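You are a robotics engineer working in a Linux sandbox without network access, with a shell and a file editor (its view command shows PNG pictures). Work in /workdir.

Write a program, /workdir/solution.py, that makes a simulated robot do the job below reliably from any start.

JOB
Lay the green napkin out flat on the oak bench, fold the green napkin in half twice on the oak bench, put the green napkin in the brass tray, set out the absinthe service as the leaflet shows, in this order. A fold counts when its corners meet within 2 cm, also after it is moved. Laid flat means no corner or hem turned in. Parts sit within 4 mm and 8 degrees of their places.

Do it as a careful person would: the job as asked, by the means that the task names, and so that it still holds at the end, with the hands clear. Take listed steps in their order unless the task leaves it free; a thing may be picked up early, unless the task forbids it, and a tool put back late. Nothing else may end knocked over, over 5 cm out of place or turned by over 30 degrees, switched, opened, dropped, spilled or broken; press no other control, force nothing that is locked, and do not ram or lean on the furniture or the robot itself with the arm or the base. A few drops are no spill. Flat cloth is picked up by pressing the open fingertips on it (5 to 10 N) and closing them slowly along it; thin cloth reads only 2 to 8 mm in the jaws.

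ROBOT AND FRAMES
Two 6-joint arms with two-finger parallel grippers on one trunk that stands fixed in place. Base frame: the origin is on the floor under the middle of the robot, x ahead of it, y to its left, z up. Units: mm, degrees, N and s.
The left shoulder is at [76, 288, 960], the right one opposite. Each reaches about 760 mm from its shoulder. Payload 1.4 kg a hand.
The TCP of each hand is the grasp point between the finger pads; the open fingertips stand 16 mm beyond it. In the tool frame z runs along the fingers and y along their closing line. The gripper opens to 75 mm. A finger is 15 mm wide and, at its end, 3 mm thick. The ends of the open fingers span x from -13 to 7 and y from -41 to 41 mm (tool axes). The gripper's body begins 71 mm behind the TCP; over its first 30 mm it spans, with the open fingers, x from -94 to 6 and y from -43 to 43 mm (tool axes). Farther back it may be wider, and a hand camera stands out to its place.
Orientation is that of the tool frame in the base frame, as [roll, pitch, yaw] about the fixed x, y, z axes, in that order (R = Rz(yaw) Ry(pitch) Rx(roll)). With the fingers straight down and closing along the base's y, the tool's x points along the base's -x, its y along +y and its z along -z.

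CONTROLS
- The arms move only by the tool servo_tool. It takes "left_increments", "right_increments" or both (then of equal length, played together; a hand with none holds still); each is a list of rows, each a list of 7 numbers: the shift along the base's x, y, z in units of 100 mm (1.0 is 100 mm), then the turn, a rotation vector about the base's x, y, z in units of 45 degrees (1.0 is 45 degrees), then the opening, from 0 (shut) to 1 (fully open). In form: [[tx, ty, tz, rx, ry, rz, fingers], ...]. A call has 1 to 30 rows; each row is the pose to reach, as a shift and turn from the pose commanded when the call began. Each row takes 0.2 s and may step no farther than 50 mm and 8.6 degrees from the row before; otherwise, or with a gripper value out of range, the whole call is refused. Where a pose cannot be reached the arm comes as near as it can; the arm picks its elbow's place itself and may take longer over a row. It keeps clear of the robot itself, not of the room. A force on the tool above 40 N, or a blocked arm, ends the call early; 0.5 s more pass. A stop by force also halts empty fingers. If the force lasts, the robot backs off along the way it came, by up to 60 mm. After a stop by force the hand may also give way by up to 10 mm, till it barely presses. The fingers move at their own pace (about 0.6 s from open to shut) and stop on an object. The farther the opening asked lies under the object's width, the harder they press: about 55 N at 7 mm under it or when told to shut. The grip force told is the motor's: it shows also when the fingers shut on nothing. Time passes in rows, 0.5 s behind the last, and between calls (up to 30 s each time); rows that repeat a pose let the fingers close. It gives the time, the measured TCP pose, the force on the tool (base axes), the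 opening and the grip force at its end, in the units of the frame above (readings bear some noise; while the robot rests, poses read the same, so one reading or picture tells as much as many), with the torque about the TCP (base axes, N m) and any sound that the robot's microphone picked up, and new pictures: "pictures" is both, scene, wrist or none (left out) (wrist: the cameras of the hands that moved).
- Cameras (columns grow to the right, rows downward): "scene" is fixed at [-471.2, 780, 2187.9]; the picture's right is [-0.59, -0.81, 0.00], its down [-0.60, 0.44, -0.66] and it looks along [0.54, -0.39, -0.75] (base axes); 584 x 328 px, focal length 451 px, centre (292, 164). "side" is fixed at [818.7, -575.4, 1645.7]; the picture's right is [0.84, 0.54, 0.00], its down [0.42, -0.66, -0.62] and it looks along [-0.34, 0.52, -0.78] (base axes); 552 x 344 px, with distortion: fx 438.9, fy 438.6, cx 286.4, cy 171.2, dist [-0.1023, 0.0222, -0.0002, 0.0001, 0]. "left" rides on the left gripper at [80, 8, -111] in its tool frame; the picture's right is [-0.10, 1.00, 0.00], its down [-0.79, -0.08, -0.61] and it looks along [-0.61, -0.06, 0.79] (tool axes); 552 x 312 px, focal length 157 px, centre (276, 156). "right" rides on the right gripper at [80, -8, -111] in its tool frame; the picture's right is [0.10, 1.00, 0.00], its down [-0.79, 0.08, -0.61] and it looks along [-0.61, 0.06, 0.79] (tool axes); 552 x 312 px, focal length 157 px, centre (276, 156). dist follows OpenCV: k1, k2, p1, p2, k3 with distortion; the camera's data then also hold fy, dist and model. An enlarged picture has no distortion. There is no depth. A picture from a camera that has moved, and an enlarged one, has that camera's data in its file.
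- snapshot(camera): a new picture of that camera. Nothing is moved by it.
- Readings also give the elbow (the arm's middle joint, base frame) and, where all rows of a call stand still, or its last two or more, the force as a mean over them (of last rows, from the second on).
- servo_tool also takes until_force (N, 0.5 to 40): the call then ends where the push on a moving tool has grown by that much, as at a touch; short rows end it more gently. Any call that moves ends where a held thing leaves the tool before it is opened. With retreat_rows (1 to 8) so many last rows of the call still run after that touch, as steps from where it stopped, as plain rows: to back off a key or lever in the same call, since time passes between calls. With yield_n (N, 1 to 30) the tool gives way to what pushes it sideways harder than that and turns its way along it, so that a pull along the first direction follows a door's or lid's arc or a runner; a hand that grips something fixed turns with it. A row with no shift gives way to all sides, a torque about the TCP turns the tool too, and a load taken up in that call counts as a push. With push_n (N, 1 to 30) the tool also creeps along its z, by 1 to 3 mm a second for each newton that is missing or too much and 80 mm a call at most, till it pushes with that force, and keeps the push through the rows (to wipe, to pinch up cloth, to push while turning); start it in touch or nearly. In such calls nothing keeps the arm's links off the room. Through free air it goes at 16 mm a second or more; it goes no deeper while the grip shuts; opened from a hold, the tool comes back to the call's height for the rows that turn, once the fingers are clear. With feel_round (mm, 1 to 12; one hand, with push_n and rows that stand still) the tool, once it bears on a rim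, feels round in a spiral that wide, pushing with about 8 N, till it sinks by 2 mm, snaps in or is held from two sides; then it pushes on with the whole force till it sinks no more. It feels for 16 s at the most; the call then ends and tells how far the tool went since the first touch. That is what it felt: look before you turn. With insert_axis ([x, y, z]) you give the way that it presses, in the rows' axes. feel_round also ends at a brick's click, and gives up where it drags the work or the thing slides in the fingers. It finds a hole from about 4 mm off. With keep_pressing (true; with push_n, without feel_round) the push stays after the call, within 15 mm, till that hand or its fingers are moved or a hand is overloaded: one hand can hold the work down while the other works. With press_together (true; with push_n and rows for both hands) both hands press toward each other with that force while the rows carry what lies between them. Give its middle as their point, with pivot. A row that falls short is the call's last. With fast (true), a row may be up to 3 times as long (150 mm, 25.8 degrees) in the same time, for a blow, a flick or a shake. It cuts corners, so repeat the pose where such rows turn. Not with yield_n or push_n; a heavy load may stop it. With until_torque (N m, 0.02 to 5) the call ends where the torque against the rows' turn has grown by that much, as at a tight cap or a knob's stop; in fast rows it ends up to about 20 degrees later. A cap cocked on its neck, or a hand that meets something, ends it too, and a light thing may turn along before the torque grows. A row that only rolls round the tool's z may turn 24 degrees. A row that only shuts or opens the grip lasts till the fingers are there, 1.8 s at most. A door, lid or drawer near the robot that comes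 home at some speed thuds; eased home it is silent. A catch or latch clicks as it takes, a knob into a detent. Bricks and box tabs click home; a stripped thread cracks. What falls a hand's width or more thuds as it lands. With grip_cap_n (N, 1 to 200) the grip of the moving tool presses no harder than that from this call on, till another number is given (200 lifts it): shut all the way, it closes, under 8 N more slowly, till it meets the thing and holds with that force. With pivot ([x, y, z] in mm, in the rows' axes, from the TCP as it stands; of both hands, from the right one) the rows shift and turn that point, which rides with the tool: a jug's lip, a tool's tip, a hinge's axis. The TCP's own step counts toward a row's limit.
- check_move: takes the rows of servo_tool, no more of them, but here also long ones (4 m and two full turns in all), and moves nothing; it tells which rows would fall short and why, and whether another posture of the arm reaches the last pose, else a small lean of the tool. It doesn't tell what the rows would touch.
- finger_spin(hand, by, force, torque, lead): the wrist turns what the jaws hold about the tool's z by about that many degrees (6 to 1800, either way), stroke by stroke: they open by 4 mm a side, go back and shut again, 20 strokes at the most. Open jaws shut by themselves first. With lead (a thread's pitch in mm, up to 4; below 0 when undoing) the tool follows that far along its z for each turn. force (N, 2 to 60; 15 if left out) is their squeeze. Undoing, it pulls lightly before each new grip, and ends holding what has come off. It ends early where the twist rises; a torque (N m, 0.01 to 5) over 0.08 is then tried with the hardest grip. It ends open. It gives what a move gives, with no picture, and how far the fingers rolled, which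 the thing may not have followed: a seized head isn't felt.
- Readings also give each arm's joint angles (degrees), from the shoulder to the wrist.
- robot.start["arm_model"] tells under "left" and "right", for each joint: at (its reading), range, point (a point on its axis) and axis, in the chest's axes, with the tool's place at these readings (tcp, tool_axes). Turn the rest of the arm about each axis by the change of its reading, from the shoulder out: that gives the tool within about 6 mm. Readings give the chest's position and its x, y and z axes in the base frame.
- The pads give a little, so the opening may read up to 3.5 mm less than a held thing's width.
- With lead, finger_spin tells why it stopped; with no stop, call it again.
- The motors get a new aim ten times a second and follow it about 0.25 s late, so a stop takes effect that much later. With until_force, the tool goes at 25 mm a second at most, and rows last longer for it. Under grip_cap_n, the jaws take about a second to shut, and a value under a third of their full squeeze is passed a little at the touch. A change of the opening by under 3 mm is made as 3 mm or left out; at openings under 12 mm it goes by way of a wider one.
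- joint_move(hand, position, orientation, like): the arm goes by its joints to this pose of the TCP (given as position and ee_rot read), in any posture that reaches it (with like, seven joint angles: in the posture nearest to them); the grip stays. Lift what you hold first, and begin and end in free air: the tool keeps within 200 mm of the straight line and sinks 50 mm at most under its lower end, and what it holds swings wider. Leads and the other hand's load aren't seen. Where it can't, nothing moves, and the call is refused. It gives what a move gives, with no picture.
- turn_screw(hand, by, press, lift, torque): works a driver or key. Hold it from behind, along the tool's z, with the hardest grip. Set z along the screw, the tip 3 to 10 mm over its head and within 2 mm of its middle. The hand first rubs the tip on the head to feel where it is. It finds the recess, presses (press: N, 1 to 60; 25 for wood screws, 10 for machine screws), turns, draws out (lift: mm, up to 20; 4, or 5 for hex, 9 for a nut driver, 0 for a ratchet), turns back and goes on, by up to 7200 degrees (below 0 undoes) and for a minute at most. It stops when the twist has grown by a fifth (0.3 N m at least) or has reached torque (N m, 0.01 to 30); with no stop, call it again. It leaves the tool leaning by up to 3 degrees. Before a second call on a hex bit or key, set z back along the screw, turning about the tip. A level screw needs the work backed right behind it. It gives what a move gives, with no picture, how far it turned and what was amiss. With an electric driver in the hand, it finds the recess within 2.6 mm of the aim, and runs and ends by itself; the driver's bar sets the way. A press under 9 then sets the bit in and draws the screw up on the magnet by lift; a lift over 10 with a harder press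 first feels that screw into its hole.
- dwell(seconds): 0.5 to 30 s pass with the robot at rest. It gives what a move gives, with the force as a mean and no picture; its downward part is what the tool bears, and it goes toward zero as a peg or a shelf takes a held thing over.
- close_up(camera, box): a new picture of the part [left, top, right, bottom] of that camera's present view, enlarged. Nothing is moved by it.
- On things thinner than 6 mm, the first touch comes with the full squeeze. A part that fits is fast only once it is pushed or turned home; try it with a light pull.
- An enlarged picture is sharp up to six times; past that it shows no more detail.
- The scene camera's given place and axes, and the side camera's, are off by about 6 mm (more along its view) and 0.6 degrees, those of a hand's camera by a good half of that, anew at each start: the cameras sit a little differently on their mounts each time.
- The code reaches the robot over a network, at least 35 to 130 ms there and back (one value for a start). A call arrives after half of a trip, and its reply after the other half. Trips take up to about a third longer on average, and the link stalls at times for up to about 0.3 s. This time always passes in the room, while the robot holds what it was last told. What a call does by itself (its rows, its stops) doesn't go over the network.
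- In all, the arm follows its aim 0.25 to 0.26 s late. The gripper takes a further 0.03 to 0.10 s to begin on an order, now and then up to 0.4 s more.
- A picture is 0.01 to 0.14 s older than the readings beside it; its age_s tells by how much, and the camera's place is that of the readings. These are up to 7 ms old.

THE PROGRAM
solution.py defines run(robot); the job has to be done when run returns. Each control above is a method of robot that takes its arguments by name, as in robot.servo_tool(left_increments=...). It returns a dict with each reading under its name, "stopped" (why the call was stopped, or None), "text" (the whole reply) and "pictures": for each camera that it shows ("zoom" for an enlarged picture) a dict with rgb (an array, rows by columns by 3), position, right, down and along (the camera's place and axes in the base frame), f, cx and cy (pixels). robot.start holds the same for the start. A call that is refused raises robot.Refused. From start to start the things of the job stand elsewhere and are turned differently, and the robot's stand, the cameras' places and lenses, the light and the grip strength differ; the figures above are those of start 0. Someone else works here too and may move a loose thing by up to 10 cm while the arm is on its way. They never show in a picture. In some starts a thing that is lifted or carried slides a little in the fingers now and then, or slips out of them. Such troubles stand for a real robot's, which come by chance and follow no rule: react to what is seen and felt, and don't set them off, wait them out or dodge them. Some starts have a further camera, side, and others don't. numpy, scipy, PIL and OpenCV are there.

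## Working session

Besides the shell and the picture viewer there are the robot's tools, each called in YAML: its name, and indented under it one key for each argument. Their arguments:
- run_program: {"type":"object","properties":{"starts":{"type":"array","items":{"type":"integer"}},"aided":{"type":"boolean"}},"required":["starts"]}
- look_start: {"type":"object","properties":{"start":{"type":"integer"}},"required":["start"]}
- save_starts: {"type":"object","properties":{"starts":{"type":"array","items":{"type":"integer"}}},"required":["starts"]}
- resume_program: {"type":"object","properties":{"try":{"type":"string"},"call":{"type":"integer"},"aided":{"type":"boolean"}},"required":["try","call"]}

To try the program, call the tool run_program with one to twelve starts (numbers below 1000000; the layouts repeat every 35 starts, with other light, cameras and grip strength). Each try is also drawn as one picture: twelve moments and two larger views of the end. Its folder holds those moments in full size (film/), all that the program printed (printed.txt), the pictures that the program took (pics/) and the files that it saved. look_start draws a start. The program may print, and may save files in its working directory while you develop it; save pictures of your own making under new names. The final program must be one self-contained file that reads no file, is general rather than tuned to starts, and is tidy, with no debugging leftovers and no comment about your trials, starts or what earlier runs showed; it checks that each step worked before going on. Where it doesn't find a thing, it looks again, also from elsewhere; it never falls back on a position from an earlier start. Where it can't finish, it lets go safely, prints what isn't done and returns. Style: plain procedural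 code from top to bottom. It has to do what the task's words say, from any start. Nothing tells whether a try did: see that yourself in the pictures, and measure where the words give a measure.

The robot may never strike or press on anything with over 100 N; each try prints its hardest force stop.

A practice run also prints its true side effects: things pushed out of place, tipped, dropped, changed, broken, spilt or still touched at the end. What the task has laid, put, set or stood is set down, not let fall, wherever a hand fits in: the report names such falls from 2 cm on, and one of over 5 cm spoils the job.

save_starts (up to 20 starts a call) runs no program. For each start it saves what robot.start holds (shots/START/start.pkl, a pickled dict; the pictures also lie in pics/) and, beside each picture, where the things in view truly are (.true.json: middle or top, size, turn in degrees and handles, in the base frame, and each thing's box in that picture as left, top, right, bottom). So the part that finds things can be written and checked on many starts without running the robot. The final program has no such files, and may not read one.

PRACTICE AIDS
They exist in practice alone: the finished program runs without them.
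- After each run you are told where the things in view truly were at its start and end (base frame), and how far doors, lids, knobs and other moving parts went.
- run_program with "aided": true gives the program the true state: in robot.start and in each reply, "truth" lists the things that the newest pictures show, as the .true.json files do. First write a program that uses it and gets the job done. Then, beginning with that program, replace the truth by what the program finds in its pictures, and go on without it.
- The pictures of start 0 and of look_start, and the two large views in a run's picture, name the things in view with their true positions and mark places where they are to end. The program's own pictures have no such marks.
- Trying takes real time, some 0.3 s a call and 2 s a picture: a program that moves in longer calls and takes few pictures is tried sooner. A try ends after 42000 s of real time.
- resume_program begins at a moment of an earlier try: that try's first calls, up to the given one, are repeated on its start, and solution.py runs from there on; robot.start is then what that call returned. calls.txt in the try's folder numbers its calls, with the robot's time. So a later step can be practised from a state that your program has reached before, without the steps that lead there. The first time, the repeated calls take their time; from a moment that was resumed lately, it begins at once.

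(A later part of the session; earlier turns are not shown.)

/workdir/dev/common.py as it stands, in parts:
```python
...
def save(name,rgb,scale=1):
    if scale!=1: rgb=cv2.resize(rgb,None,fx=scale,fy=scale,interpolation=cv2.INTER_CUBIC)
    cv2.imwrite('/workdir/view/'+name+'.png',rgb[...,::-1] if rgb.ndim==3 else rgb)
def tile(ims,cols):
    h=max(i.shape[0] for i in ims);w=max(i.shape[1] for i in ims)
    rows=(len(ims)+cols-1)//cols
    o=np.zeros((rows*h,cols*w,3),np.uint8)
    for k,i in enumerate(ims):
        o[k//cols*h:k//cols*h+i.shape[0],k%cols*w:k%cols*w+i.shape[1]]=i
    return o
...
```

```bash
cd /workdir
for r in 140 159 163 153 165; do echo "=== $r"; grep -v "^ *[0-9]* *call" runs/084_start$r/dev.txt | grep -E "pass|first hold|corners|take|flat\?|spy|mark|taut|carry" | cut -c1-220 | head -50; done
```

```text
=== 140
== mark cal call 36 t=51.8 real 158
== mark parked call 98 t=142.9 real 239
   flat? 0.155 [ 0. 29. 43.  0.] [209. 115. 240. 111.] [np.float64(8.7), np.float64(13.8), np.float64(14.6), np.float64(14.9), np.float64(21.6)]
== pass 60 heap 1 0
   first hold 10.0 True 2.8
== mark dragged call 128 t=217.5 real 413
   corners [([383.0, 111.0], 97, 2.2), ([316.0, 161.0], 19, 11.4), ([496.0, 448.0], 173, 26.2)]
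   take 15 right lean 30 body->-173 cam->-173 q=[ 59.  68.  53.  40. 113.  48.]
== mark free call 166 t=298.6 real 801
   flat? 0.182 [32. 15. 40.  3.] [137. 174. 178. 200.] [np.float64(4.4), np.float64(7.6), np.float64(12.5), np.float64(13.5)]
== pass 90 heap 1 0
   first hold 10.0 True 3.3
== mark dragged call 204 t=387.4 real 999
   corners [([440.0, 204.0], 85, 5.4), ([296.0, 243.0], 63, 21.0)]
== mark free call 218 t=419.7 real 1129
   flat? 0.16 [16. 57. 43.  4.] [218. 163. 216. 128.] [np.float64(13.3), np.float64(15.8), np.float64(16.9), np.float64(21.2), np.float64(25.1)]
== pass 40 heap 1 0
   first hold 10.0 True 3.9
== mark dragged call 258 t=512.8 real 1316
   corners [([322.0, 256.0], 18, 18.5), ([358.0, 701.0], -51, 22.0), ([352.0, 224.0], 88, 23.6), ([416.0, 700.0], -129, 32.0)]
== mark free call 272 t=545.1 real 1440
   flat? 0.189 [81.  1.  2. 36.] [218. 167. 165. 173.] [np.float64(2.6), np.float64(3.6), np.float64(5.8), np.float64(10.0), np.float64(16.8)]
    JOB['shape'] = spread_napkin(JOB['heap'], 160); mark('flat'); say('FLAT', end='; ')
=== 159
== mark cal call 36 t=51.0 real 161
== mark parked call 119 t=203.7 real 318
   flat? 0.179 [ 1. 36. 44. 26.] [218. 139. 252. 138.] [np.float64(8.0), np.float64(11.0), np.float64(11.0), np.float64(12.4), np.float64(14.2)]
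== pass 60 heap 1 0
   first hold 10.0 True 2.3
== mark dragged call 161 t=310.1 real 578
   corners [([433.0, 172.0], 131, 4.6), ([370.0, 184.0], 53, 13.5), ([292.0, 699.0], -132, 15.9), ([228.0, 699.0], -41, 16.2)]
== mark free call 175 t=343.0 real 744
   flat? 0.146 [16. 54.  5. 61.] [175. 196. 168. 187.] [np.float64(11.4), np.float64(13.4), np.float64(21.1), np.float64(23.9), np.float64(25.9)]
== pass 90 heap 1 0
   first hold 10.0 True 2.6
== mark dragged call 217 t=452.4 real 962
   corners [([355.0, 333.0], 57, 4.0), ([185.0, 699.0], -42, 17.9), ([391.0, 699.0], -148, 27.8)]
== mark free call 231 t=485.4 real 1062
   flat? 0.116 [34. 10. 49. 37.] [104. 231. 100. 229.] [np.float64(14.2), np.float64(17.6), np.float64(27.1)]
== pass 40 heap 1 0
   first hold 10.0 True 2.6
== mark dragged call 273 t=595.3 real 1282
   corners [([366.0, 323.0], 66, 13.4), ([429.0, 651.0], -120, 16.8), ([445.0, 206.0], 72, 17.7), ([331.0, 367.0], 7, 20.7)]
== mark free call 287 t=628.9 real 1445
   flat? 0.129 [11. 35. 38. 40.] [198. 121. 185. 146.] [np.float64(8.0), np.float64(9.9), np.float64(16.9), np.float64(18.7), np.float64(21.6), np.float64(26.6)]
    JOB['shape'] = spread_napkin(JOB['heap'], 160); mark('flat'); say('FLAT', end='; ')
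=== 163
== mark cal call 36 t=52.0 real 157
== mark parked call 119 t=205.0 real 305
   flat? 0.153 [ 1. 33. 37. 17.] [212. 115. 235. 121.] [np.float64(8.9), np.float64(10.8)]
== pass 60 heap 1 0
   first hold 10.0 True 2.6
== mark dragged call 148 t=275.3 real 480
   corners [([286.0, 176.0], -1, 8.2), ([315.0, 139.0], 64, 12.7), ([473.0, 114.0], 115, 17.2)]
   take 18 right lean 36 body->-149 cam->-149 q=[ 54.  70.  52.  25. 103.  19.]
taut 241 #169 [[318, -43, 982], [366, 26, 1002], [433, 245, 926], [396, 226, 975]] 0.22 1093.0
== mark triangle call 173 t=334.4 real 725
   corners [([615.0, 267.0], -121, 9.1), ([486.0, 230.0], -46, 10.3), ([438.0, -46.0], 47, 17.2), ([580.0, -66.0], -137, 20.1)]
   take 0 left lean 0 body->-180 cam->-113 q=[19. 62. 63. 55. 90. 86.]
taut 162 #194 [[327, 70, 1061], [389, 82, 1059], [434, 111, 847], [435, 246, 950]] 0.16 1153.0
== mark free call 202 t=396.6 real 955
   flat? 0.14 [ 3. 11.  2. 58.] [149. 178. 155. 172.] [np.float64(11.6), np.float64(15.1)]
== pass 90 heap 1 0
   first hold 10.0 True 6.7
== mark dragged call 239 t=487.2 real 1124
   corners [([408.0, 208.0], 121, 6.9), ([266.0, 386.0], 17, 23.4), ([308.0, 268.0], 16, 24.0)]
== mark free call 253 t=519.9 real 1215
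   flat? 0.169 [43.  2.  1.  6.] [122. 194. 135. 191.] [np.float64(14.4), np.float64(18.2), np.float64(21.4), np.float64(32.6)]
== pass 40 heap 1 0
   first hold 10.0 True 2.2
== mark dragged call 291 t=612.1 real 1406
   corners [([388.0, 178.0], 62, 11.4), ([481.0, 187.0], 135, 12.0), ([325.0, 260.0], 56, 22.2), ([363.0, 699.0], -50, 25.8)]
== mark free call 305 t=644.9 real 1545
   flat? 0.148 [53.  8.  1.  0.] [192. 113. 214. 104.] [np.float64(11.3), np.float64(19.7), np.float64(21.6), np.float64(22.5)]
    JOB['shape'] = spread_napkin(JOB['heap'], 160); mark('flat'); say('FLAT', end='; ')
=== 153
== mark cal call 36 t=50.0 real 155
== mark parked call 110 t=176.7 real 265
   flat? 0.149 [ 1. 28. 41.  1.] [203. 112. 232. 110.] [np.float64(10.3), np.float64(16.9)]
== pass 60 heap 1 0
   first hold 10.0 True 2.8
   carry cost 10.5
== mark dragged call 150 t=274.5 real 512
   corners [([334.0, 66.0], 19, 9.3), ([385.0, 30.0], 107, 17.2), ([428.0, 104.0], 169, 21.2)]
   take 6 right lean 12 body->-178 cam->-178 q=[51. 66. 54. 52. 99. 48.]
taut 232 #172 [[317, -107, 1061], [432, -82, 989], [410, 71, 991], [359, 153, 1001]] 0.19 1115.0
== mark triangle call 176 t=334.1 real 760
   corners [([476.0, 138.0], -38, 10.4), ([600.0, 159.0], -125, 13.6), ([616.0, -184.0], 106, 18.1), ([649.0, -58.0], -116, 22.6)]
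== mark free call 190 t=364.4 real 853
   flat? 0.236 [46. 50. 39.  0.] [236. 172. 258. 172.] [np.float64(4.1), np.float64(11.6), np.float64(19.2), np.float64(23.5)]
== pass 90 heap 1 0
   first hold 4.1 True 2.2
   carry cost 10.5
== mark dragged call 229 t=464.0 real 1000
   corners [([430.0, -70.0], 85, 10.6)]
   take 2 right lean 0 body->-180 cam->176 q=[35. 67. 52. 60. 90. 38.]
taut 304 #251 [[348, -56, 870], [413, -200, 995], [436, 18, 839], [379, 171, 1048]] 0.25 1089.0
== mark triangle call 255 t=523.4 real 1174
   corners [([346.0, -52.0], 7, 4.4), ([612.0, 176.0], -148, 13.7), ([610.0, -233.0], 102, 18.9), ([640.0, -140.0], -178, 21.4)]
   take 14 left lean 12 body->97 cam->97 q=[ 46.  59.  69.  43.  83. -36.]
taut 191 #287 [[392, 98, 1076], [422, -144, 1053], [419, -95, 826], [429, 106, 808]] 0.17 1140.0
   carry cost 16.7
== mark free call 298 t=619.4 real 1506
   flat? 0.727 [ 2. 57.  4.  2.] [358. 315. 333. 295.] [np.float64(3.2), np.float64(6.5), np.float64(14.4), np.float64(17.7)]
== pass 40 pair -1.0 15.156527403011449
   take 6 left lean 6 body->135 cam->135 q=[ 23.  64.  59.  51.  88. -21.] right lean 6 body->-138 cam->-138 q=[ 26.  67.  53.  55.  88. -16.]
taut 198 #333 [[355, 86, 806], [367, -111, 846], [429, -78, 1132], [413, 108, 1081]] 0.12 1136.0
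== mark free call 344 t=730.0 real 1718
   flat? 0.771 [5. 1. 4. 4.] [366. 271. 359. 296.] [np.float64(4.4), np.float64(5.0), np.float64(6.2), np.float64(7.5)]
    JOB['shape'] = spread_napkin(JOB['heap'], 160); mark('flat'); say('FLAT', end='; ')
=== 165
== mark cal call 36 t=51.1 real 156
== mark parked call 107 t=161.5 real 255
   flat? 0.154 [ 1. 33. 43.  0.] [206. 118. 237. 111.] [np.float64(7.4), np.float64(7.7), np.float64(8.5), np.float64(10.1), np.float64(13.0)]
== pass 60 heap 1 0
   first hold 10.0 True 2.4
== mark dragged call 137 t=239.4 real 407
   corners [([320.0, 124.0], -4, 7.1), ([413.0, 53.0], 106, 16.7), ([586.0, 699.0], -141, 17.0), ([409.0, 699.0], -52, 17.0)]
   take 9 right lean 18 body->-168 cam->-168 q=[ 52.  65.  57.  44. 101.  39.]
taut 252 #160 [[294, -72, 1041], [399, -117, 943], [416, 226, 944], [363, 216, 1015]] 0.2 1106.0
== mark triangle call 164 t=304.7 real 694
   corners [([561.0, 223.0], -58, 14.9), ([693.0, -55.0], 155, 18.9), ([529.0, -107.0], 27, 20.8), ([684.0, -118.0], 164, 21.5)]
== mark free call 178 t=339.7 real 797
   flat? 0.229 [ 2. 42.  2. 36.] [301. 153. 307. 125.] [np.float64(9.6), np.float64(11.1), np.float64(12.2), np.float64(19.1)]
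== pass 90 heap 1 0
   first hold 10.0 True 1.7
== mark dragged call 217 t=436.2 real 956
   corners [([388.0, 94.0], 67, 14.2), ([423.0, 699.0], -48, 16.1), ([573.0, 699.0], -142, 17.1), ([497.0, 60.0], 105, 18.0)]
   take 28 right lean 36 body->-164 cam->-164 q=[ 51.  68.  55.  27. 110.  30.]
taut 266 #239 [[338, -61, 922], [402, -123, 949], [404, 109, 820], [360, 221, 1079]] 0.21 1097.0
== mark triangle call 243 t=501.1 real 1163
   corners [([405.0, 108.0], -23, 1.6), ([445.0, -66.0], 25, 3.4), ([636.0, 243.0], -82, 18.7), ([671.0, -149.0], 135, 22.1)]
   take 0 left lean 0 body->-180 cam->-113 q=[23. 52. 83. 45. 90. 90.]
== mark free call 281 t=577.8 real 1397
   flat? 0.26 [  2.  57. 134.   5.] [255. 224. 272. 229.] [np.float64(4.2), np.float64(9.7), np.float64(15.9), np.float64(16.2)]
== pass 40 heap 1 0
   first hold 9.7 True 2.2
== mark dragged call 320 t=675.7 real 1543
   corners [([316.0, 77.0], 25, 9.4), ([499.0, -50.0], 123, 13.0), ([557.0, 698.0], -137, 15.9), ([421.0, 699.0], -54, 17.6)]
   take 6 right lean 12 body->-156 cam->-156 q=[38. 67. 53. 49. 93. 13.]
taut 376 #346 [[335, 30, 856], [393, -160, 1028], [438, 32, 875], [379, 253, 1054]] 0.3 1085.0
== mark triangle call 350 t=746.9 real 1747
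   corners [([389.0, 27.0], -3, 3.0), ([660.0, 252.0], -99, 17.2), ([688.0, -195.0], 131, 19.8)]
   take 10 left lean 0 body->-180 cam->-103 q=[ 31.  54.  79.  47.  90. 108.]
taut 231 #371 [[391, 159, 1075], [420, -71, 1077], [401, -32, 846], [414, 160, 790]] 0.17 1134.0
   carry cost 23.6
== mark free call 382 t=819.2 real 1976
   flat? 0.743 [ 7. 69.  2.  2.] [346. 339. 327. 369.] [np.float64(5.2), np.float64(8.3), np.float64(11.1), np.float64(11.9)]
    JOB['shape'] = spread_napkin(JOB['heap'], 160); mark('flat'); say('FLAT', end='; ')
```

```bash
cd /workdir; cat dev/devlog.py; cat dev/m_cloth.py; cat dev/sp.py
```

```text
import pickle, time, traceback
say = print
def log(*a):
    with open('dev.txt', 'a') as f: say(*a, file=f)
print = log
class Logged:
    """dev only: records every call"""
    def __init__(self, robot):
        self._r = robot; self.start = robot.start; self.Refused = robot.Refused; self.log = [('start', {}, {k: v for k, v in robot.start.items() if k != 'pictures'}, {c: {a: b for a, b in p.items() if a != 'rgb'} for c, p in robot.start['pictures'].items()})]
        self.truth = {t['name']: t for t in robot.start.get('truth', [])}
        self.n = 0
    def __getattr__(self, name):
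        def call(**kw):
            r = getattr(self._r, name)(**kw)
            self.n += 1
            self.truth.update({t['name']: t for t in r.get('truth', [])})
            if r.get('stopped') or 'out of reach' in r.get('text', ''):
                print('!! call', self.n, r.get('stopped'), [x for x in r['text'].split('\n') if 'out of reach' in x])
            self.log.append((name, kw, {k: v for k, v in r.items() if k != 'pictures'}, {c: {a: b for a, b in p.items() if a != 'rgb'} for c, p in r.get('pictures', {}).items()}))
            self.log[-1][2]['orders'] = {h: (a['order'], a['push'], a['aim']) for h, a in ARM.items()}
            return r
        return call
VIEWS = []
_view_of = view_of
def view_of(hand, picture):
    v = _view_of(hand, picture); v['n'] = JOB['robot'].n; v['way'] = ARM[hand]['way']
    VIEWS.append({**{k: x for k, x in v.items() if k != 'rgb'}, 'raw': {a: b for a, b in picture.items() if a != 'rgb'}})
    return v
STATES = {}; T0 = time.time()
def mark(tag):
    import copy
    STATES[JOB['robot'].n] = (tag, copy.deepcopy(ARM), copy.deepcopy({k: v for k, v in JOB.items() if k not in ('robot', 'reply')}))
    print(f"== mark {tag} call {JOB['robot'].n} t={JOB['reply'].get('t')} real {time.time() - T0:.0f}")
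def restore(robot, run, n):
    import glob
    d = pickle.load(open(glob.glob(f'/workdir/runs/{run}')[0] + '/log.pkl', 'rb'))
    tag, arm, job = d['states'][n]
    ARM.update(arm); JOB.update(job); JOB['robot'] = robot; JOB['reply'] = d['reply'][n] if n in d.get('reply', {}) else robot.start; robot.n = n
    JOB.setdefault('bench', {h: np.array([4.9, -0.27, -0.33]) for h in SIDE})
    for a in ARM.values(): a.setdefault('lens', (156.8, np.array([552, 312])))
def dump():
    pickle.dump(dict(log=JOB['robot'].log, views=VIEWS, arm=ARM, states=STATES), open('log.pkl', 'wb'))
def show(hand, tag=''):
    p, R = tool(hand); a = ARM[hand]; r = JOB['reply']
    print(f"{tag} #{JOB['robot'].n} t={r['t']} {hand} p={p.round(1)} miss={(p - a['aim'][0]).round(1)} r={length(turn_of(R @ a['aim'][1].T)):.1f} F={r[hand + '_force']} open={r[hand + '_opening']} gf={r[hand + '_gripper_force']}")
def nap(tag='', cam='side'):
    cam = cam if cam in JOB['robot'].start.get('pictures', {cam: 0}) or JOB.get('side') else 'scene'
    JOB['robot'].snapshot(camera=cam); t = JOB['robot'].truth['green napkin']
    print(tag, f"#{JOB['robot'].n}", np.array(t['own_corners']).astype(int).tolist(), t['lies_open'], t['top_z'])
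    return np.array(t['own_corners'])
np.set_printoptions(precision=2, suppress=True, linewidth=160)
def run(robot):
    robot = Logged(robot); JOB['robot'] = robot
    try:
        main(robot)
    except Exception:
        log(traceback.format_exc()); say(traceback.format_exc()[-300:])
    finally:
        dump()
def out(h, p, lean, yaw=None):
    o = heading(np.array(p) - SHOULDER[h]); return (np.array(p, float), pointing(o if yaw is None else yaw, lean, o))
def top(h='left', box=((230, -120), (680, 260))):
    swing({h: (np.array([330, 130 * SIDE[h], 990.]), pointing(-15 * SIDE[h], -8))})
    return look(h)
def near(h, r=55):
    p, R = tool(h); return p + np.array([[x, y, 20] for x in (-r * .7, r * .7) for y in (-r, r)]) @ R.T
def mine(p):
    p = np.array(p, float); return p + np.radians(1.5) * np.cross(Z, p - [150, -70, 0])
def park(*hs): swing({h: out(h, (300, 300 * SIDE[h], 980), 5) for h in hs})
def unpinch(hand, place, force=4, width=60):
    axes = ARM[hand]['aim'][1]
    p = touching(place, axes, 0)
    move(hand, p + 15 * Z, free=False)
    move(hand, p + 2 * Z, step=5, free=False)
    if force: move(hand, p, push=-force * Z, free=False)
    set_fingers(hand, width, rows=10)
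    lift([hand])
def corners_(c):
    print('   sides', length(c - np.roll(c, 1, 0)).round(), 'diag', length(c[:2] - c[2:]).round(), 'h', c[:, 2] - 736)
def desc(h, p, R): return f"{h} lean {np.degrees(np.arccos(-R[2,2])):.0f} body->{heading(-R[:,2]):.0f} cam->{heading(R[:,0]):.0f} q={joints(h,p,R).round()}"
POSTS0 = [(250, -170, 32, 834), (414, -181, 30, 856), (400, -279, 18, 824)] + [(519 + (y + 259) * -.01, y + 9, 45, 790) for y in (-185, -235, -285, -335)]

_outline = outline
def outline(views, *a, **k):
    sh = _outline(views, *a, **k); low, high, cell = (170, JOB.get('lane', 125) - 300), (720, JOB.get('lane', 125) + 280), 1.5
    g = level_grid(low, high, cell, BENCH + 1)
    im = sum(np.clip(sample(v['rgb'], project(v, g)) * 1.2, 0, 255) * seen(v, g)[..., None] for v in views) / np.maximum(sum(seen(v, g) * 1. for v in views), 1)[..., None]
    im = im.astype(np.uint8)[::-1, ::-1].copy(); px = lambda p: (int((high[1] - p[1]) / cell), int((high[0] - p[0]) / cell)); tag = f"#{JOB['robot'].n}"
    if sh is not None:
        for p, gp in zip(*sh): cv2.circle(im, px(p), 0, (0, 0, 255) if gp < 3 else (0, 255, 255) if gp < 6 else (255, 255, 0) if gp < 12 else (255, 0, 0), -1)
        for c in flat_corners(sh):
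            cv2.line(im, px(c['tip']), px(c['tip'] + 30 * along(c['inward'])), (255, 255, 255), 1); cv2.putText(im, f"{c['fault']:.1f}", px(c['tip']), 0, .45, (255, 255, 255), 1)
        tag += f' area {area(sh[0]) / 370 ** 2:.2f}'
    t = JOB['robot'].truth.get('green napkin')
    if t:
        for k, c in enumerate(t['own_corners']): cv2.circle(im, px(mine(c) if JOB.get('mine') else c), 3, (255, 0, 255), 1); cv2.putText(im, f"{k}:{c[2] - 736:.0f}", np.add(px(c), (5, 14)), 0, .4, (255, 0, 255), 1)
    cv2.putText(im, tag, (3, 14), 0, .45, (255, 255, 0), 1); cv2.imwrite(f"o{JOB['robot'].n:04d}.png", im[..., ::-1])
    return sh
def variant():
    """dev only: pops the next variant from a queue file"""
    import fcntl
    with open('/workdir/dev/queue.txt', 'r+') as f:
        fcntl.flock(f, fcntl.LOCK_EX); lines = f.read().strip().split('\n'); f.seek(0); f.truncate(); f.write('\n'.join(lines[1:]))
    print('VARIANT', lines[0], time.strftime('%H:%M:%S')); return eval('dict(' + lines[0] + ')')
def spread(t): return f"spread {cdist(t, t).max():.0f} horiz {cdist(t[:, :2], t[:, :2]).max():.0f}"
def truth_posts():
    T = JOB['robot'].truth; posts = []
    for name, t in T.items():
        if 'foot_top_z' not in t or name in ('absinthe board',): continue
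        c, (a, b), top = np.array(t['centre']), t['size'][:2], t['foot_top_z'][1]
        if t.get('tilt', 0) > 45 and name != 'carafe stopper': posts.append((c[0], c[1], max(t['size']) / 2 + 8, top))
        elif max(a, b) < 70: posts.append((c[0], c[1], max(a, b) / 2 + 5, top))
        elif name == 'walnut serving plank': posts += [(*(c + k * along(t['yaw']))[:2], 45, 790) for k in (-75, -25, 25, 75)]
        elif name != 'brass tray': posts += [(*(c + i * a / 2 * along(t['yaw']) + j * b / 2 * along(t['yaw'] + 90))[:2], 15, top) for i in np.linspace(-1, 1, 7) for j in np.linspace(-1, 1, 7) if max(abs(i), abs(j)) == 1]
    return posts
def hems(tag):
    t = nap(tag); log('   hems', length(t - fingertips('left')).round(), spread(t)); return t
FIXED = {'side': ([818.7, -575.4, 1645.7], [[0.84, 0.54, 0], [0.42, -0.66, -0.62], [-0.34, 0.52, -0.78]], 432, (286, 171)), 'scene': ([-471.2, 780, 2187.9], [[-0.59, -0.81, 0], [-0.60, 0.44, -0.66], [0.54, -0.39, -0.75]], 451, (292, 164))}
def spy(tag, centre=(400, 125, 760), half=250):
    """dev only: enlarged picture of a fixed camera, saved as s####.png"""
    cam = 'side' if JOB.get('side') else 'scene'; c = JOB.get('fixed', {}).get(cam)
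    p, R, f, m = (c['position'], [c['right'], c['down'], c['along']], c['f'], (c['cx'], c['cy'])) if c else FIXED[cam]
    l = np.array(R) @ (np.array(centre, float) - p); u = np.array(m) + f * l[:2] / l[2]; h = f * half / l[2] * np.array([1, .62])
    im = JOB['robot'].close_up(camera=cam, box=[*(u - h).tolist(), *(u + h).tolist()])['pictures']['zoom']['rgb']
    im = np.clip(255 * (im / 255.) ** 0.6, 0, 255).astype(np.uint8); cv2.putText(im, f"{JOB['robot'].n} {tag}", (3, 22), 0, .8, (255, 255, 0), 2); cv2.imwrite(f"s{JOB['robot'].n:04d}.png", im[..., ::-1])
    t = JOB['robot'].truth.get('green napkin')
    if t: log(tag, f"#{JOB['robot'].n}", np.array(t['own_corners']).astype(int).tolist(), t['lies_open'], t['top_z']); return np.array(t['own_corners'])
_restore = restore
def restore(robot, run, n):
    _restore(robot, run, n)
    if 'fixed' not in JOB: JOB['fixed'] = pickle.load(open(f'/workdir/runs/{run}/log.pkl', 'rb'))['log'][0][3]
_view_of2 = view_of
def view_of(hand, picture):
    v = _view_of2(hand, picture)
    if JOB.get('keep'): cv2.imwrite(f'v{len(VIEWS) - 1:04d}.png', v['rgb'][..., ::-1])
    return v
PARTS_ = ['reservoir glass', 'small carafe', 'absinthe miniature', 'dripper bowl', 'absinthe sugar cube', 'carafe stopper', 'stirrer', 'walnut serving plank']
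def box_of(t):
    c = np.array(t['centre']); r = max(t['size']) / 2 + 20 if t.get('tilt', 0) > 45 else max(t['size'][:2]) / 2 + 20
    if t['size'][0] > 200: return np.array([c + i * 125 * along(t['yaw']) + j * 55 * along(t['yaw'] + 90) for i in (-1, 1) for j in (-1, 1)])
    return np.array([[c[0] + i * r, c[1] + j * r, z] for i in (-1, 1) for j in (-1, 1) for z in t['foot_top_z']])
def collect(robot):
    T = robot.truth; stand_back('left', 'right'); b = np.array(T['absinthe board']['centre']); b[2] = 760; home = heading(SHOULDER['right'] - b)
    for side, slant, dist in [(-80, 28, 380), (-20, 35, 380), (50, 35, 380), (0, 3, 400)]:
        travel({'right': viewpoint('right', b, home + side, slant, dist)[0]}, FULL_OPENING); look('right'); look('right', square_round(b, 190)); VIEWS[-1]['part'] = 'board'
        for name in PARTS_: look('right', box_of(T[name])); VIEWS[-1]['part'] = name
    stand_back('right'); f = JOB['front']
    travel({'left': viewpoint('left', np.array([f + 613, 350, 870.]), 180, 65, 380)[0]}); look('left', np.array([[x + f, y, z] for x, z in ((513, 735), (713, 1000)) for y in (100, 560)])); VIEWS[-1]['part'] = 'leaflet'
def begin(robot):
    wake(robot); JOB['side'] = 'side' in robot.start['pictures']; JOB['fixed'] = robot.log[0][3]; JOB['keep'] = True
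    views, fit = calibrate(); learn_bench(views)
    for v, w in zip(views, VIEWS): w['play'] = v['play']
    JOB['front'] = front_edge(views); board, yaw, _ = find_board(views); t = robot.truth['walnut serving plank']
    JOB['posts'] = truth_posts() + pale_posts(views)
    JOB['lane'] = max(board[1] + 135 + 238, t['centre'][1] + 115 + 205)
    JOB['heap'] = outline(views, high=(800, 500))[0].mean(0); JOB['tray'] = find_tray(views)[:2]
    log('fit', fit, JOB['front'], JOB['lane'], JOB['heap'], JOB['tray']); mark('cal')
def cloth(robot):
    stand_back('left', 'right'); JOB['home'] = see_tray(JOB['tray'][0]); goal = parking_place(*JOB['home']); log('goal', goal)
    JOB['tray'] = slide_tray(JOB['home'], goal); mark('parked')
    JOB['shape'] = spread_napkin(JOB['heap'], 160); mark('flat'); say('FLAT', end='; ')
    rest_of_cloth()
def rest_of_cloth():
    shape = fold_napkin(JOB['shape'])
    if shape is None: return say('FOLD FAILED')
    put_in_tray(shape); slide_tray(see_tray(JOB['tray'][0]), JOB['home'][0]); stand_back('left'); say('home', spread(spy('home', JOB['home'][0], 180)))
def main(robot):
    begin(robot); collect(robot); JOB['keep'] = False; JOB['passes'] = 3
    if any(robot.truth[n]['foot_top_z'][0] < 738 and robot.truth[n]['centre'][1] > JOB['lane'] - 215 for n in PARTS_): return say('lane blocked')
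    cloth(robot)
import sys
from common import *
cols=int(sys.argv[1]); w=int(sys.argv[2]); fs=[]
for a in sys.argv[3:]:
    run,_,sl=a.partition('@'); fs+=eval("sorted(glob.glob(f'/workdir/runs/{run}*/s0*.png'))["+(sl or ':')+"]")
ims=[cv2.imread(f)[...,::-1] for f in fs]
save('z',tile([cv2.resize(i,(w,int(w*i.shape[0]/i.shape[1])),interpolation=cv2.INTER_AREA) for i in ims],cols))
```

```bash
cd /workdir/dev; rm -f ../view/z.png; python sp.py 4 440 084_start140@0:4 084_start159@0:2 084_start163@0:4 084_start153@0:3 084_start165@0:3
```

```text
(no output)
```

View /workdir/view/z.png

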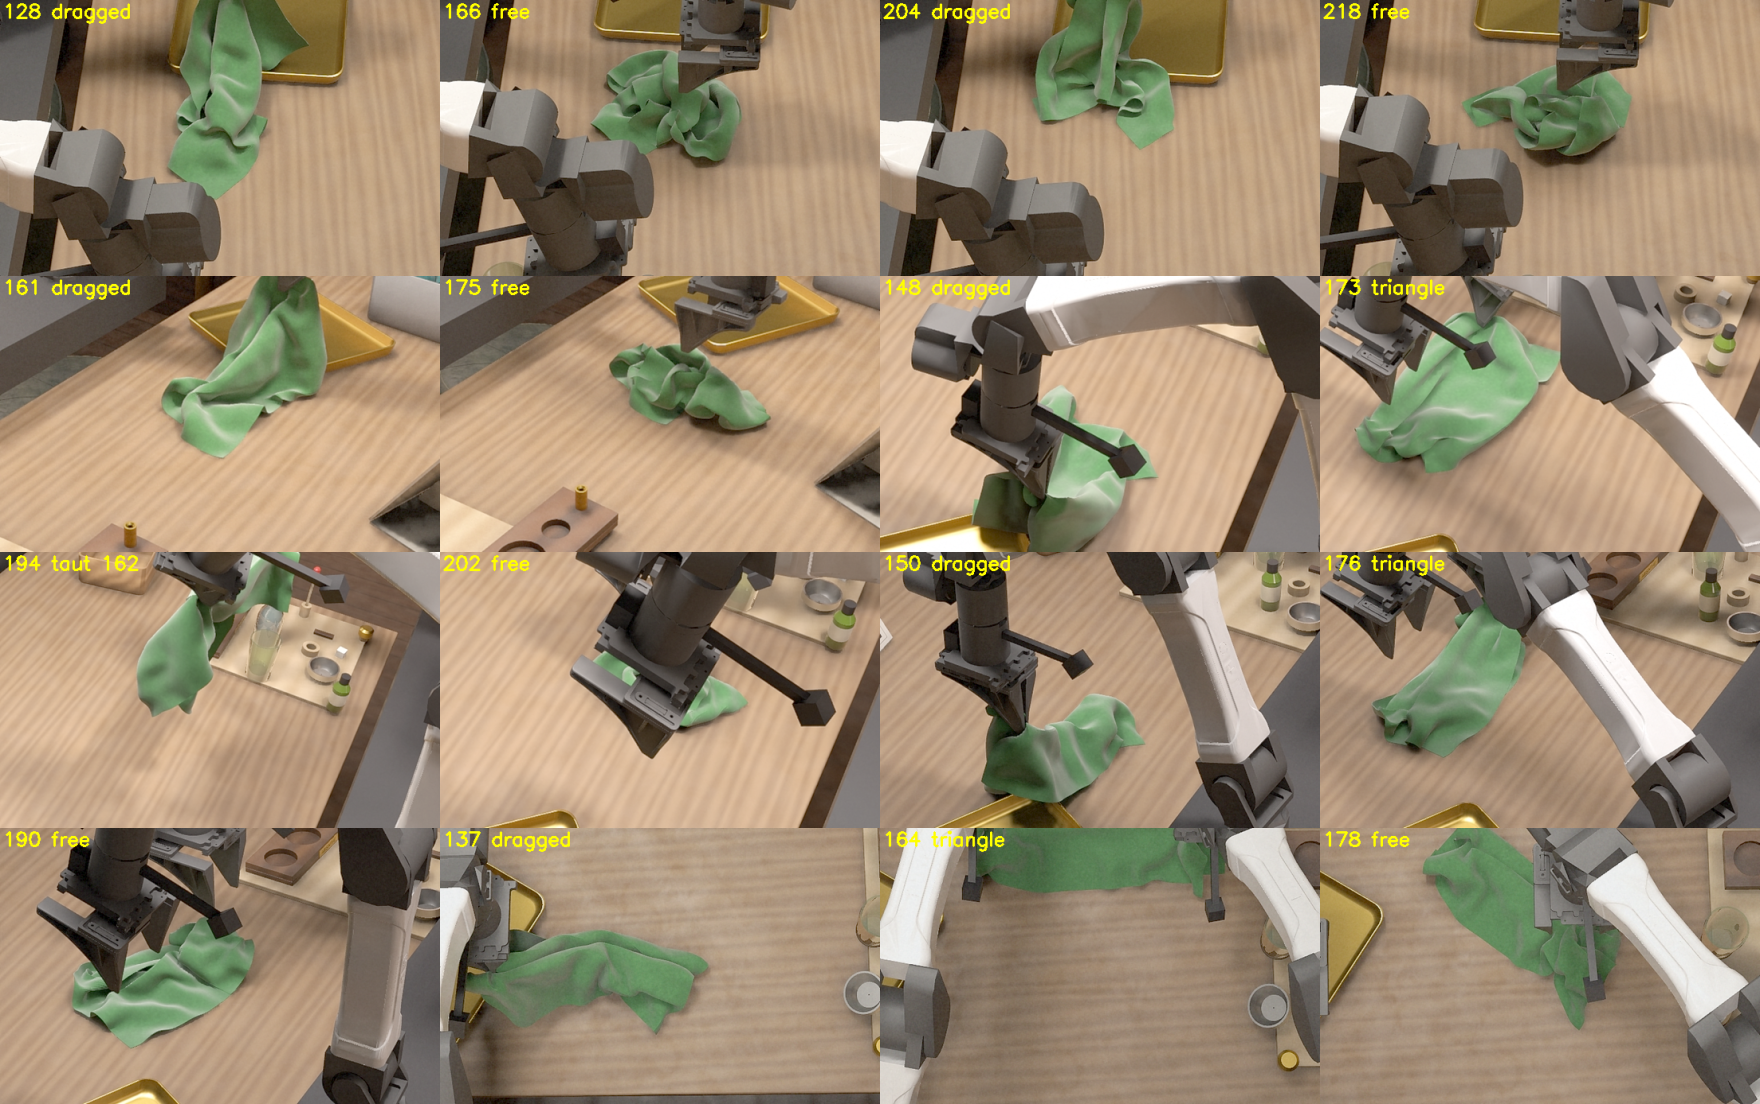

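```bash
cd /workdir; for r in 141 149 154 142; do echo "=== $r"; grep -E "pass|first hold|take|flat\?|^taut|^laid|^free|carry|fit" runs/084_start$r/dev.txt | sed 's/np.float64//g' | cut -c1-170 | head -26; done; cd dev; rm -f ../view/z.png; python sp.py 5 380 084_start141@2:11 084_start149@2:11 084_start154@2:9
```

```text
=== 141
fit 0.9137075976988692 189.0 115.80994394672155 [510.59 109.83 736.  ] (array([409.72, 346.72, 757.  ]), (0.5))
   flat? 0.151 [ 1. 31. 51.  4.] [225. 111. 243. 122.] [(8.9), (13.1), (15.4), (22.7)]
== pass 60 heap 1 0
   first hold 10.0 True 2.4
   take 12 right lean 24 body->-110 cam->-110 q=[ 52.  65.  58.  34.  83. -17.]
taut 277 #148 [[360, 78, 804], [335, -16, 1046], [419, 202, 927], [349, 305, 1020]] 0.22 1099.0
   take 27 left lean 6 body->105 cam->105 q=[ 40.  43. 100.  32.  87. -35.]
taut 257 #185 [[396, 246, 1089], [362, 4, 1089], [389, -6, 839], [414, 205, 792]] 0.15 1138.0
   carry cost 18.2
laid #188 [[279, 244, 752], [249, 21, 765], [516, -26, 736], [608, 212, 736]] 0.67 810.0
free #198 [[194, 248, 737], [207, -56, 736], [519, -19, 736], [561, 226, 736]] 0.74 762.0
   flat? 0.723 [ 9. 61.  2.  3.] [333. 344. 318. 354.] [(3.3), (5.5), (8.8), (11.4), (12.5)]
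== pass 90 pair 1.0 13.050355123064591
   take 9 left lean 12 body->45 cam->-135 q=[  8.  24. 141.  22.  80.  52.] right lean 6 body->-52 cam->128 q=[ 44.  32. 124.  24.  84.  95.]
taut 258 #234 [[392, 258, 1084], [416, -2, 1089], [398, -54, 844], [426, 239, 787]] 0.16 1134.0
   carry cost 21.5
laid #237 [[258, 241, 747], [285, -16, 740], [523, -36, 744], [606, 247, 736]] 0.77 787.0
free #245 [[207, 292, 737], [228, -59, 736], [535, -24, 742], [579, 271, 736]] 0.94 759.0
   flat? 0.936 [22. 57.  3.  2.] [377. 370. 361. 365.] [(2.7), (2.9)]
== pass 40 pair 1.0 13.722452445931975
   take 9 left lean 12 body->43 cam->-137 q=[ -2.  25. 140.  24.  82.  41.] right lean 6 body->-43 cam->137 q=[ 43.  35. 118.  28.  84.  86.]
taut 283 #293 [[413, 268, 1100], [412, -15, 1089], [434, -85, 847], [410, 264, 825]] 0.19 1139.0
   carry cost 21.0
laid #296 [[279, 261, 755], [284, -24, 743], [544, -86, 759], [562, 265, 736]] 0.79 791.0
free #304 [[235, 264, 736], [223, -74, 736], [533, -100, 757], [547, 254, 736]] 0.9 757.0
   flat? 0.896 [5. 6. 2. 2.] [361. 313. 360. 319.] [(3.1), (3.9), (5.5), (8.0)]
=== 149
fit 0.9019772822885991 187.0 167.80994394672155 [504.33 176.48 736.  ] (array([412.72, 527.72, 757.  ]), (81.5))
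   flat? 0.154 [ 1. 31. 45.  0.] [201. 116. 245. 117.] [(8.1), (8.2), (15.0), (15.5)]
== pass 60 heap 1 0
   first hold 8.1 True 2.0
   take 51 right lean 36 body->-178 cam->2 q=[  71.   73.   56.   37.  123. -115.]
taut 329 #142 [[343, 117, 821], [354, 24, 1045], [483, 253, 928], [379, 370, 991]] 0.28 1100.0
   take 13 left lean 6 body->96 cam->-84 q=[ 18.  31. 125.  21.  84. 113.]
taut 284 #169 [[406, 317, 1093], [382, 55, 1094], [401, 37, 789], [423, 358, 830]] 0.14 1146.0
   carry cost 20.2
laid #172 [[267, 299, 753], [259, 47, 750], [595, 0, 742], [543, 349, 737]] 0.83 807.0
free #180 [[231, 356, 736], [182, 28, 737], [546, -14, 742], [526, 350, 737]] 0.89 756.0
   flat? 0.897 [ 2.  0. 37. 10.] [324. 356. 361. 356.] [(2.1), (6.1), (10.2), (12.3)]
== pass 90 pair 1.0 13.543221228658826
   take 18 left lean 12 body->48 cam->-132 q=[-18.  26. 138.  26.  84.  29.] right lean 24 body->-60 cam->120 q=[ 48.  40. 117.  15.  67. 110.]
taut 276 #217 [[426, 315, 1101], [419, 28, 1089], [459, 6, 821], [452, 357, 867]] 0.15 1155.0
   carry cost 22.8
laid #220 [[294, 330, 756], [273, 14, 747], [588, -3, 740], [504, 353, 737]] 0.75 799.0
free #228 [[227, 358, 736], [203, -13, 736], [580, -7, 740], [505, 353, 737]] 0.9 754.0
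   flat? 0.892 [ 2.  2. 69.  3.] [370. 371. 353. 360.] [(1.5), (2.9), (3.9), (11.3)]
== pass 40 pair 1.0 3.918203002481476
   take 11 left lean 12 body->40 cam->-140 q=[-16.  29. 134.  29.  85.  23.] right lean 6 body->-50 cam->130 q=[ 50.  38. 112.  29.  84. 100.]
taut 295 #277 [[401, 334, 1126], [413, 25, 1092], [464, -9, 830], [430, 347, 853]] 0.22 1142.0
   carry cost 22.3
laid #280 [[269, 331, 780], [278, 10, 742], [574, -18, 740], [499, 342, 737]] 0.76 797.0
free #288 [[209, 342, 738], [194, -30, 736], [569, -21, 741], [499, 341, 737]] 0.91 756.0
   flat? 0.915 [ 2.  3.  1. 61.] [359. 372. 367. 358.] [(2.2), (3.2), (6.1), (8.8)]
=== 154
fit 0.9261019878997407 185.0 157.0 [504.72 124.48 736.  ] (array([410.22, 427.72, 757.  ]), (76.5))
   flat? 0.152 [ 1. 31. 53.  0.] [203. 115. 257. 118.] [(8.7), (15.6), (18.7), (20.2), (24.6)]
== pass 60 heap 1 0
   first hold 10.0 True 2.6
   take 15 right lean 30 body->-108 cam->-108 q=[ 54.  63.  65.  24.  81. -16.]
taut 346 #162 [[362, 101, 790], [367, -22, 1013], [433, 258, 948], [361, 400, 984]] 0.21 1089.0
   take 19 left lean 18 body->95 cam->-85 q=[ 18.  29. 137.   7.  73. 114.]
taut 279 #205 [[409, 293, 1095], [394, 23, 1067], [418, 5, 803], [416, 349, 833]] 0.15 1141.0
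   carry cost 22.0
laid #208 [[270, 290, 755], [272, 26, 736], [600, -7, 736], [554, 356, 736]] 0.83 788.0
!! call 213 stopped in row 2 (right hand): the force on the tool passed its limit at 49 N (the readings are from after the stop); the commanded pose is now the measured o
free #217 [[234, 309, 736], [216, -27, 736], [563, -54, 736], [562, 309, 736]] 0.91 751.0
   flat? 0.913 [38. 30.  2.  1.] [355. 369. 366. 355.] [(4.5), (5.5), (6.8), (8.1)]
== pass 90 pair -1.0 9.252581885690368
   take 35 left lean 0 body->-180 cam->140 q=[  6.  64.  59.  57.  90. -34.] right lean 24 body->-128 cam->-128 q=[ 31.  66.  56.  35.  82. -19.]
taut 297 #266 [[402, 329, 809], [389, -14, 798], [398, -12, 1094], [422, 301, 1070]] 0.11 1125.0
laid #269 [[273, 339, 736], [261, -14, 745], [592, -7, 745], [554, 314, 736]] 0.86 785.0
free #277 [[295, 318, 736], [267, -30, 745], [608, -83, 736], [587, 277, 736]] 0.91 754.0
   flat? 0.895 [ 6.  4. 40.  1.] [346. 351. 367. 356.] [(3.9), (4.1), (4.9), (10.1)]
== pass 40 pair 1.0 4.1015870923416085
   take 0 left lean 0 body->-180 cam->-136 q=[ -2.  29. 127.  24.  90.  42.] right lean 0 body->-180 cam->-55 q=[ 57.  44.  99.  37.  90. -68.]
taut 296 #327 [[426, 321, 1110], [391, 9, 1099], [433, -54, 821], [419, 305, 801]] 0.13 1136.0
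   carry cost 19.3
laid #330 [[285, 322, 762], [269, 0, 758], [579, -52, 736], [594, 314, 736]] 0.87 786.0
free #338 [[212, 355, 736], [202, -10, 740], [556, -18, 736], [548, 352, 736]] 0.94 752.0
   flat? 0.941 [1. 5. 1. 4.] [333. 354. 353. 367.] [(2.3), (3.6), (6.2), (10.2)]
=== 142
fit 0.8945492662473794 181.0 122.30994394672155 [500.82 116.18 736.  ] (array([425.22, 390.22, 757.  ]), (78.0))
   flat? 0.156 [ 1. 30. 49.  1.] [204. 116. 254. 113.] [(7.9), (14.5), (15.1), (18.7), (21.1)]
== pass 60 heap 1 0
   first hold 10.0 True 2.4
   take 9 right lean 18 body->-117 cam->-117 q=[54. 66. 56. 41. 87. -9.]
taut 341 #152 [[355, 61, 791], [374, -62, 1038], [439, 217, 953], [348, 356, 986]] 0.22 1092.0
   take 25 left lean 0 body->-180 cam->103 q=[ 42.  41. 105.  34.  90. -35.]
taut 275 #190 [[385, 266, 1092], [403, -12, 1084], [430, -75, 822], [444, 276, 786]] 0.16 1137.0
   carry cost 16.9
laid #193 [[262, 254, 745], [265, -20, 748], [579, -75, 736], [602, 287, 741]] 0.87 796.0
free #201 [[198, 274, 754], [217, -73, 737], [582, -54, 736], [563, 313, 741]] 0.96 754.0
   flat? 0.952 [0. 3. 4. 2.] [364. 346. 358. 366.] [(1.7), (2.9), (3.8), (8.2)]
== pass 90 pair -1.0 3.7589842032022376
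   take 41 left lean 0 body->-180 cam->140 q=[  6.  66.  55.  59.  90. -34.] right lean 24 body->-144 cam->-144 q=[30. 65. 59. 33. 88. -5.]
taut 271 #249 [[314, 250, 813], [373, -61, 830], [431, -19, 1082], [411, 278, 1090]] 0.15 1137.0
laid #252 [[270, 296, 748], [296, -65, 739], [620, -16, 765], [596, 269, 752]] 0.85 792.0
free #260 [[282, 291, 748], [292, -69, 739], [659, -67, 740], [651, 304, 740]] 0.98 748.0
   flat? 0.968 [0. 1. 1. 5.] [366. 353. 353. 370.] [(3.8), (4.5), (4.9), (16.9)]
```

View /workdir/view/z.png

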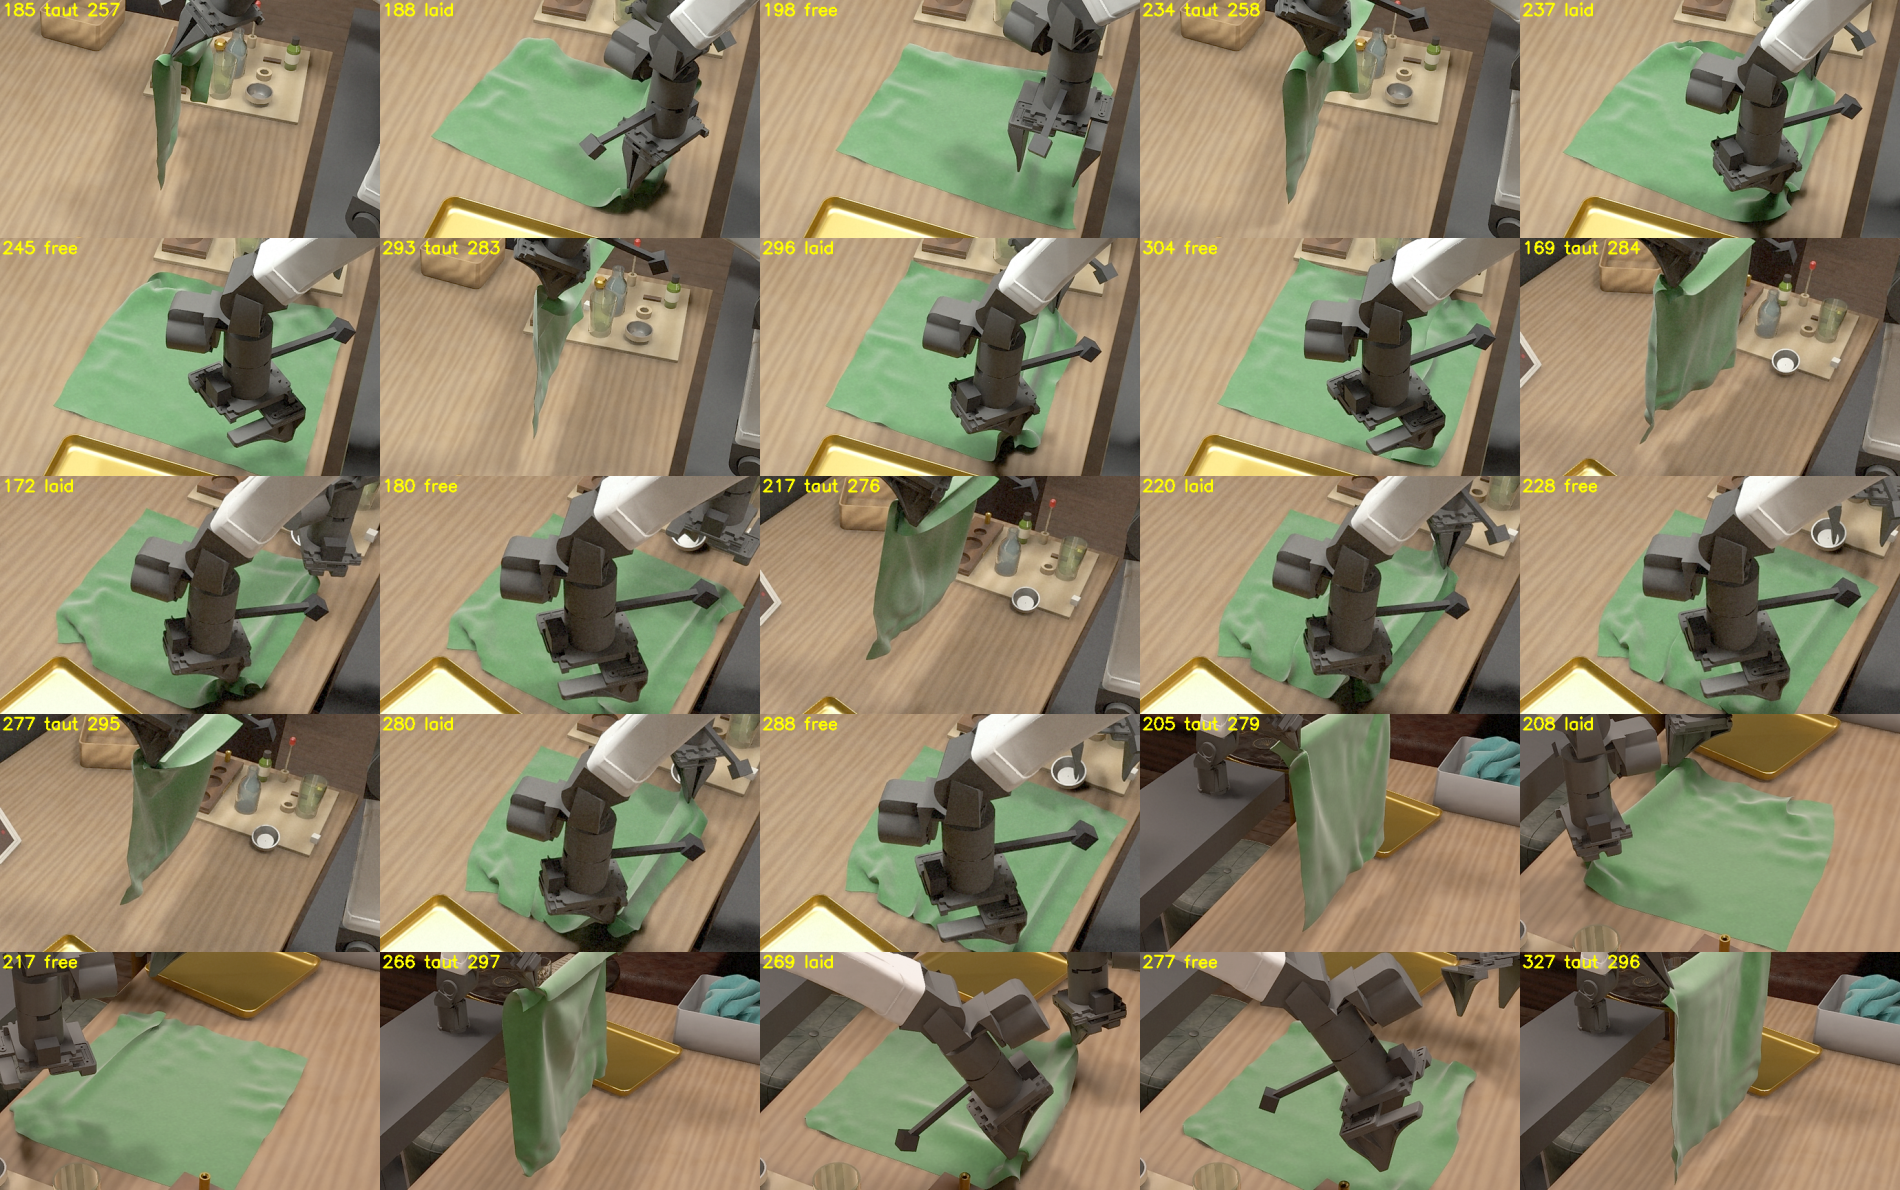

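```bash
cd /workdir/dev; ls ../runs/084_start141/o*.png ../runs/084_start149/o*.png ../runs/084_start154/o*.png ../runs/084_start142/o*.png | xargs -n1 basename | tr '\n' ' '; cat > ov.py <<'E'
import sys
from common import *
cols=int(sys.argv[1]); sc=float(sys.argv[2]); fs=[]
for a in sys.argv[3:]:
    run,_,sl=a.partition('@'); L=sorted(glob.glob(f'/workdir/runs/{run}*/o0*.png')); r=eval("L["+sl+"]") if ':' in sl else [L[int(k)] for k in sl.split(',')] if sl else L; fs+=r
ims=[cv2.imread(f)[...,::-1] for f in fs]
save('z',tile([cv2.resize(i,None,fx=sc,fy=sc,interpolation=cv2.INTER_AREA) for i in ims],cols))
E
rm -f ../view/z.png; python ov.py 4 1.1 084_start141@1,4,5,6 084_start149@1,4,5,6 084_start154@1,4,5,6
```

```text
o0036.png o0108.png o0133.png o0158.png o0218.png o0265.png o0324.png o0036.png o0109.png o0134.png o0162.png o0221.png o0280.png o0324.png o0350.png o0036.png o0100.png o0125.png o0152.png o0200.png o0248.png o0308.png o0036.png o0117.png o0144.png o0176.png o0237.png o0297.png o0358.png 
```

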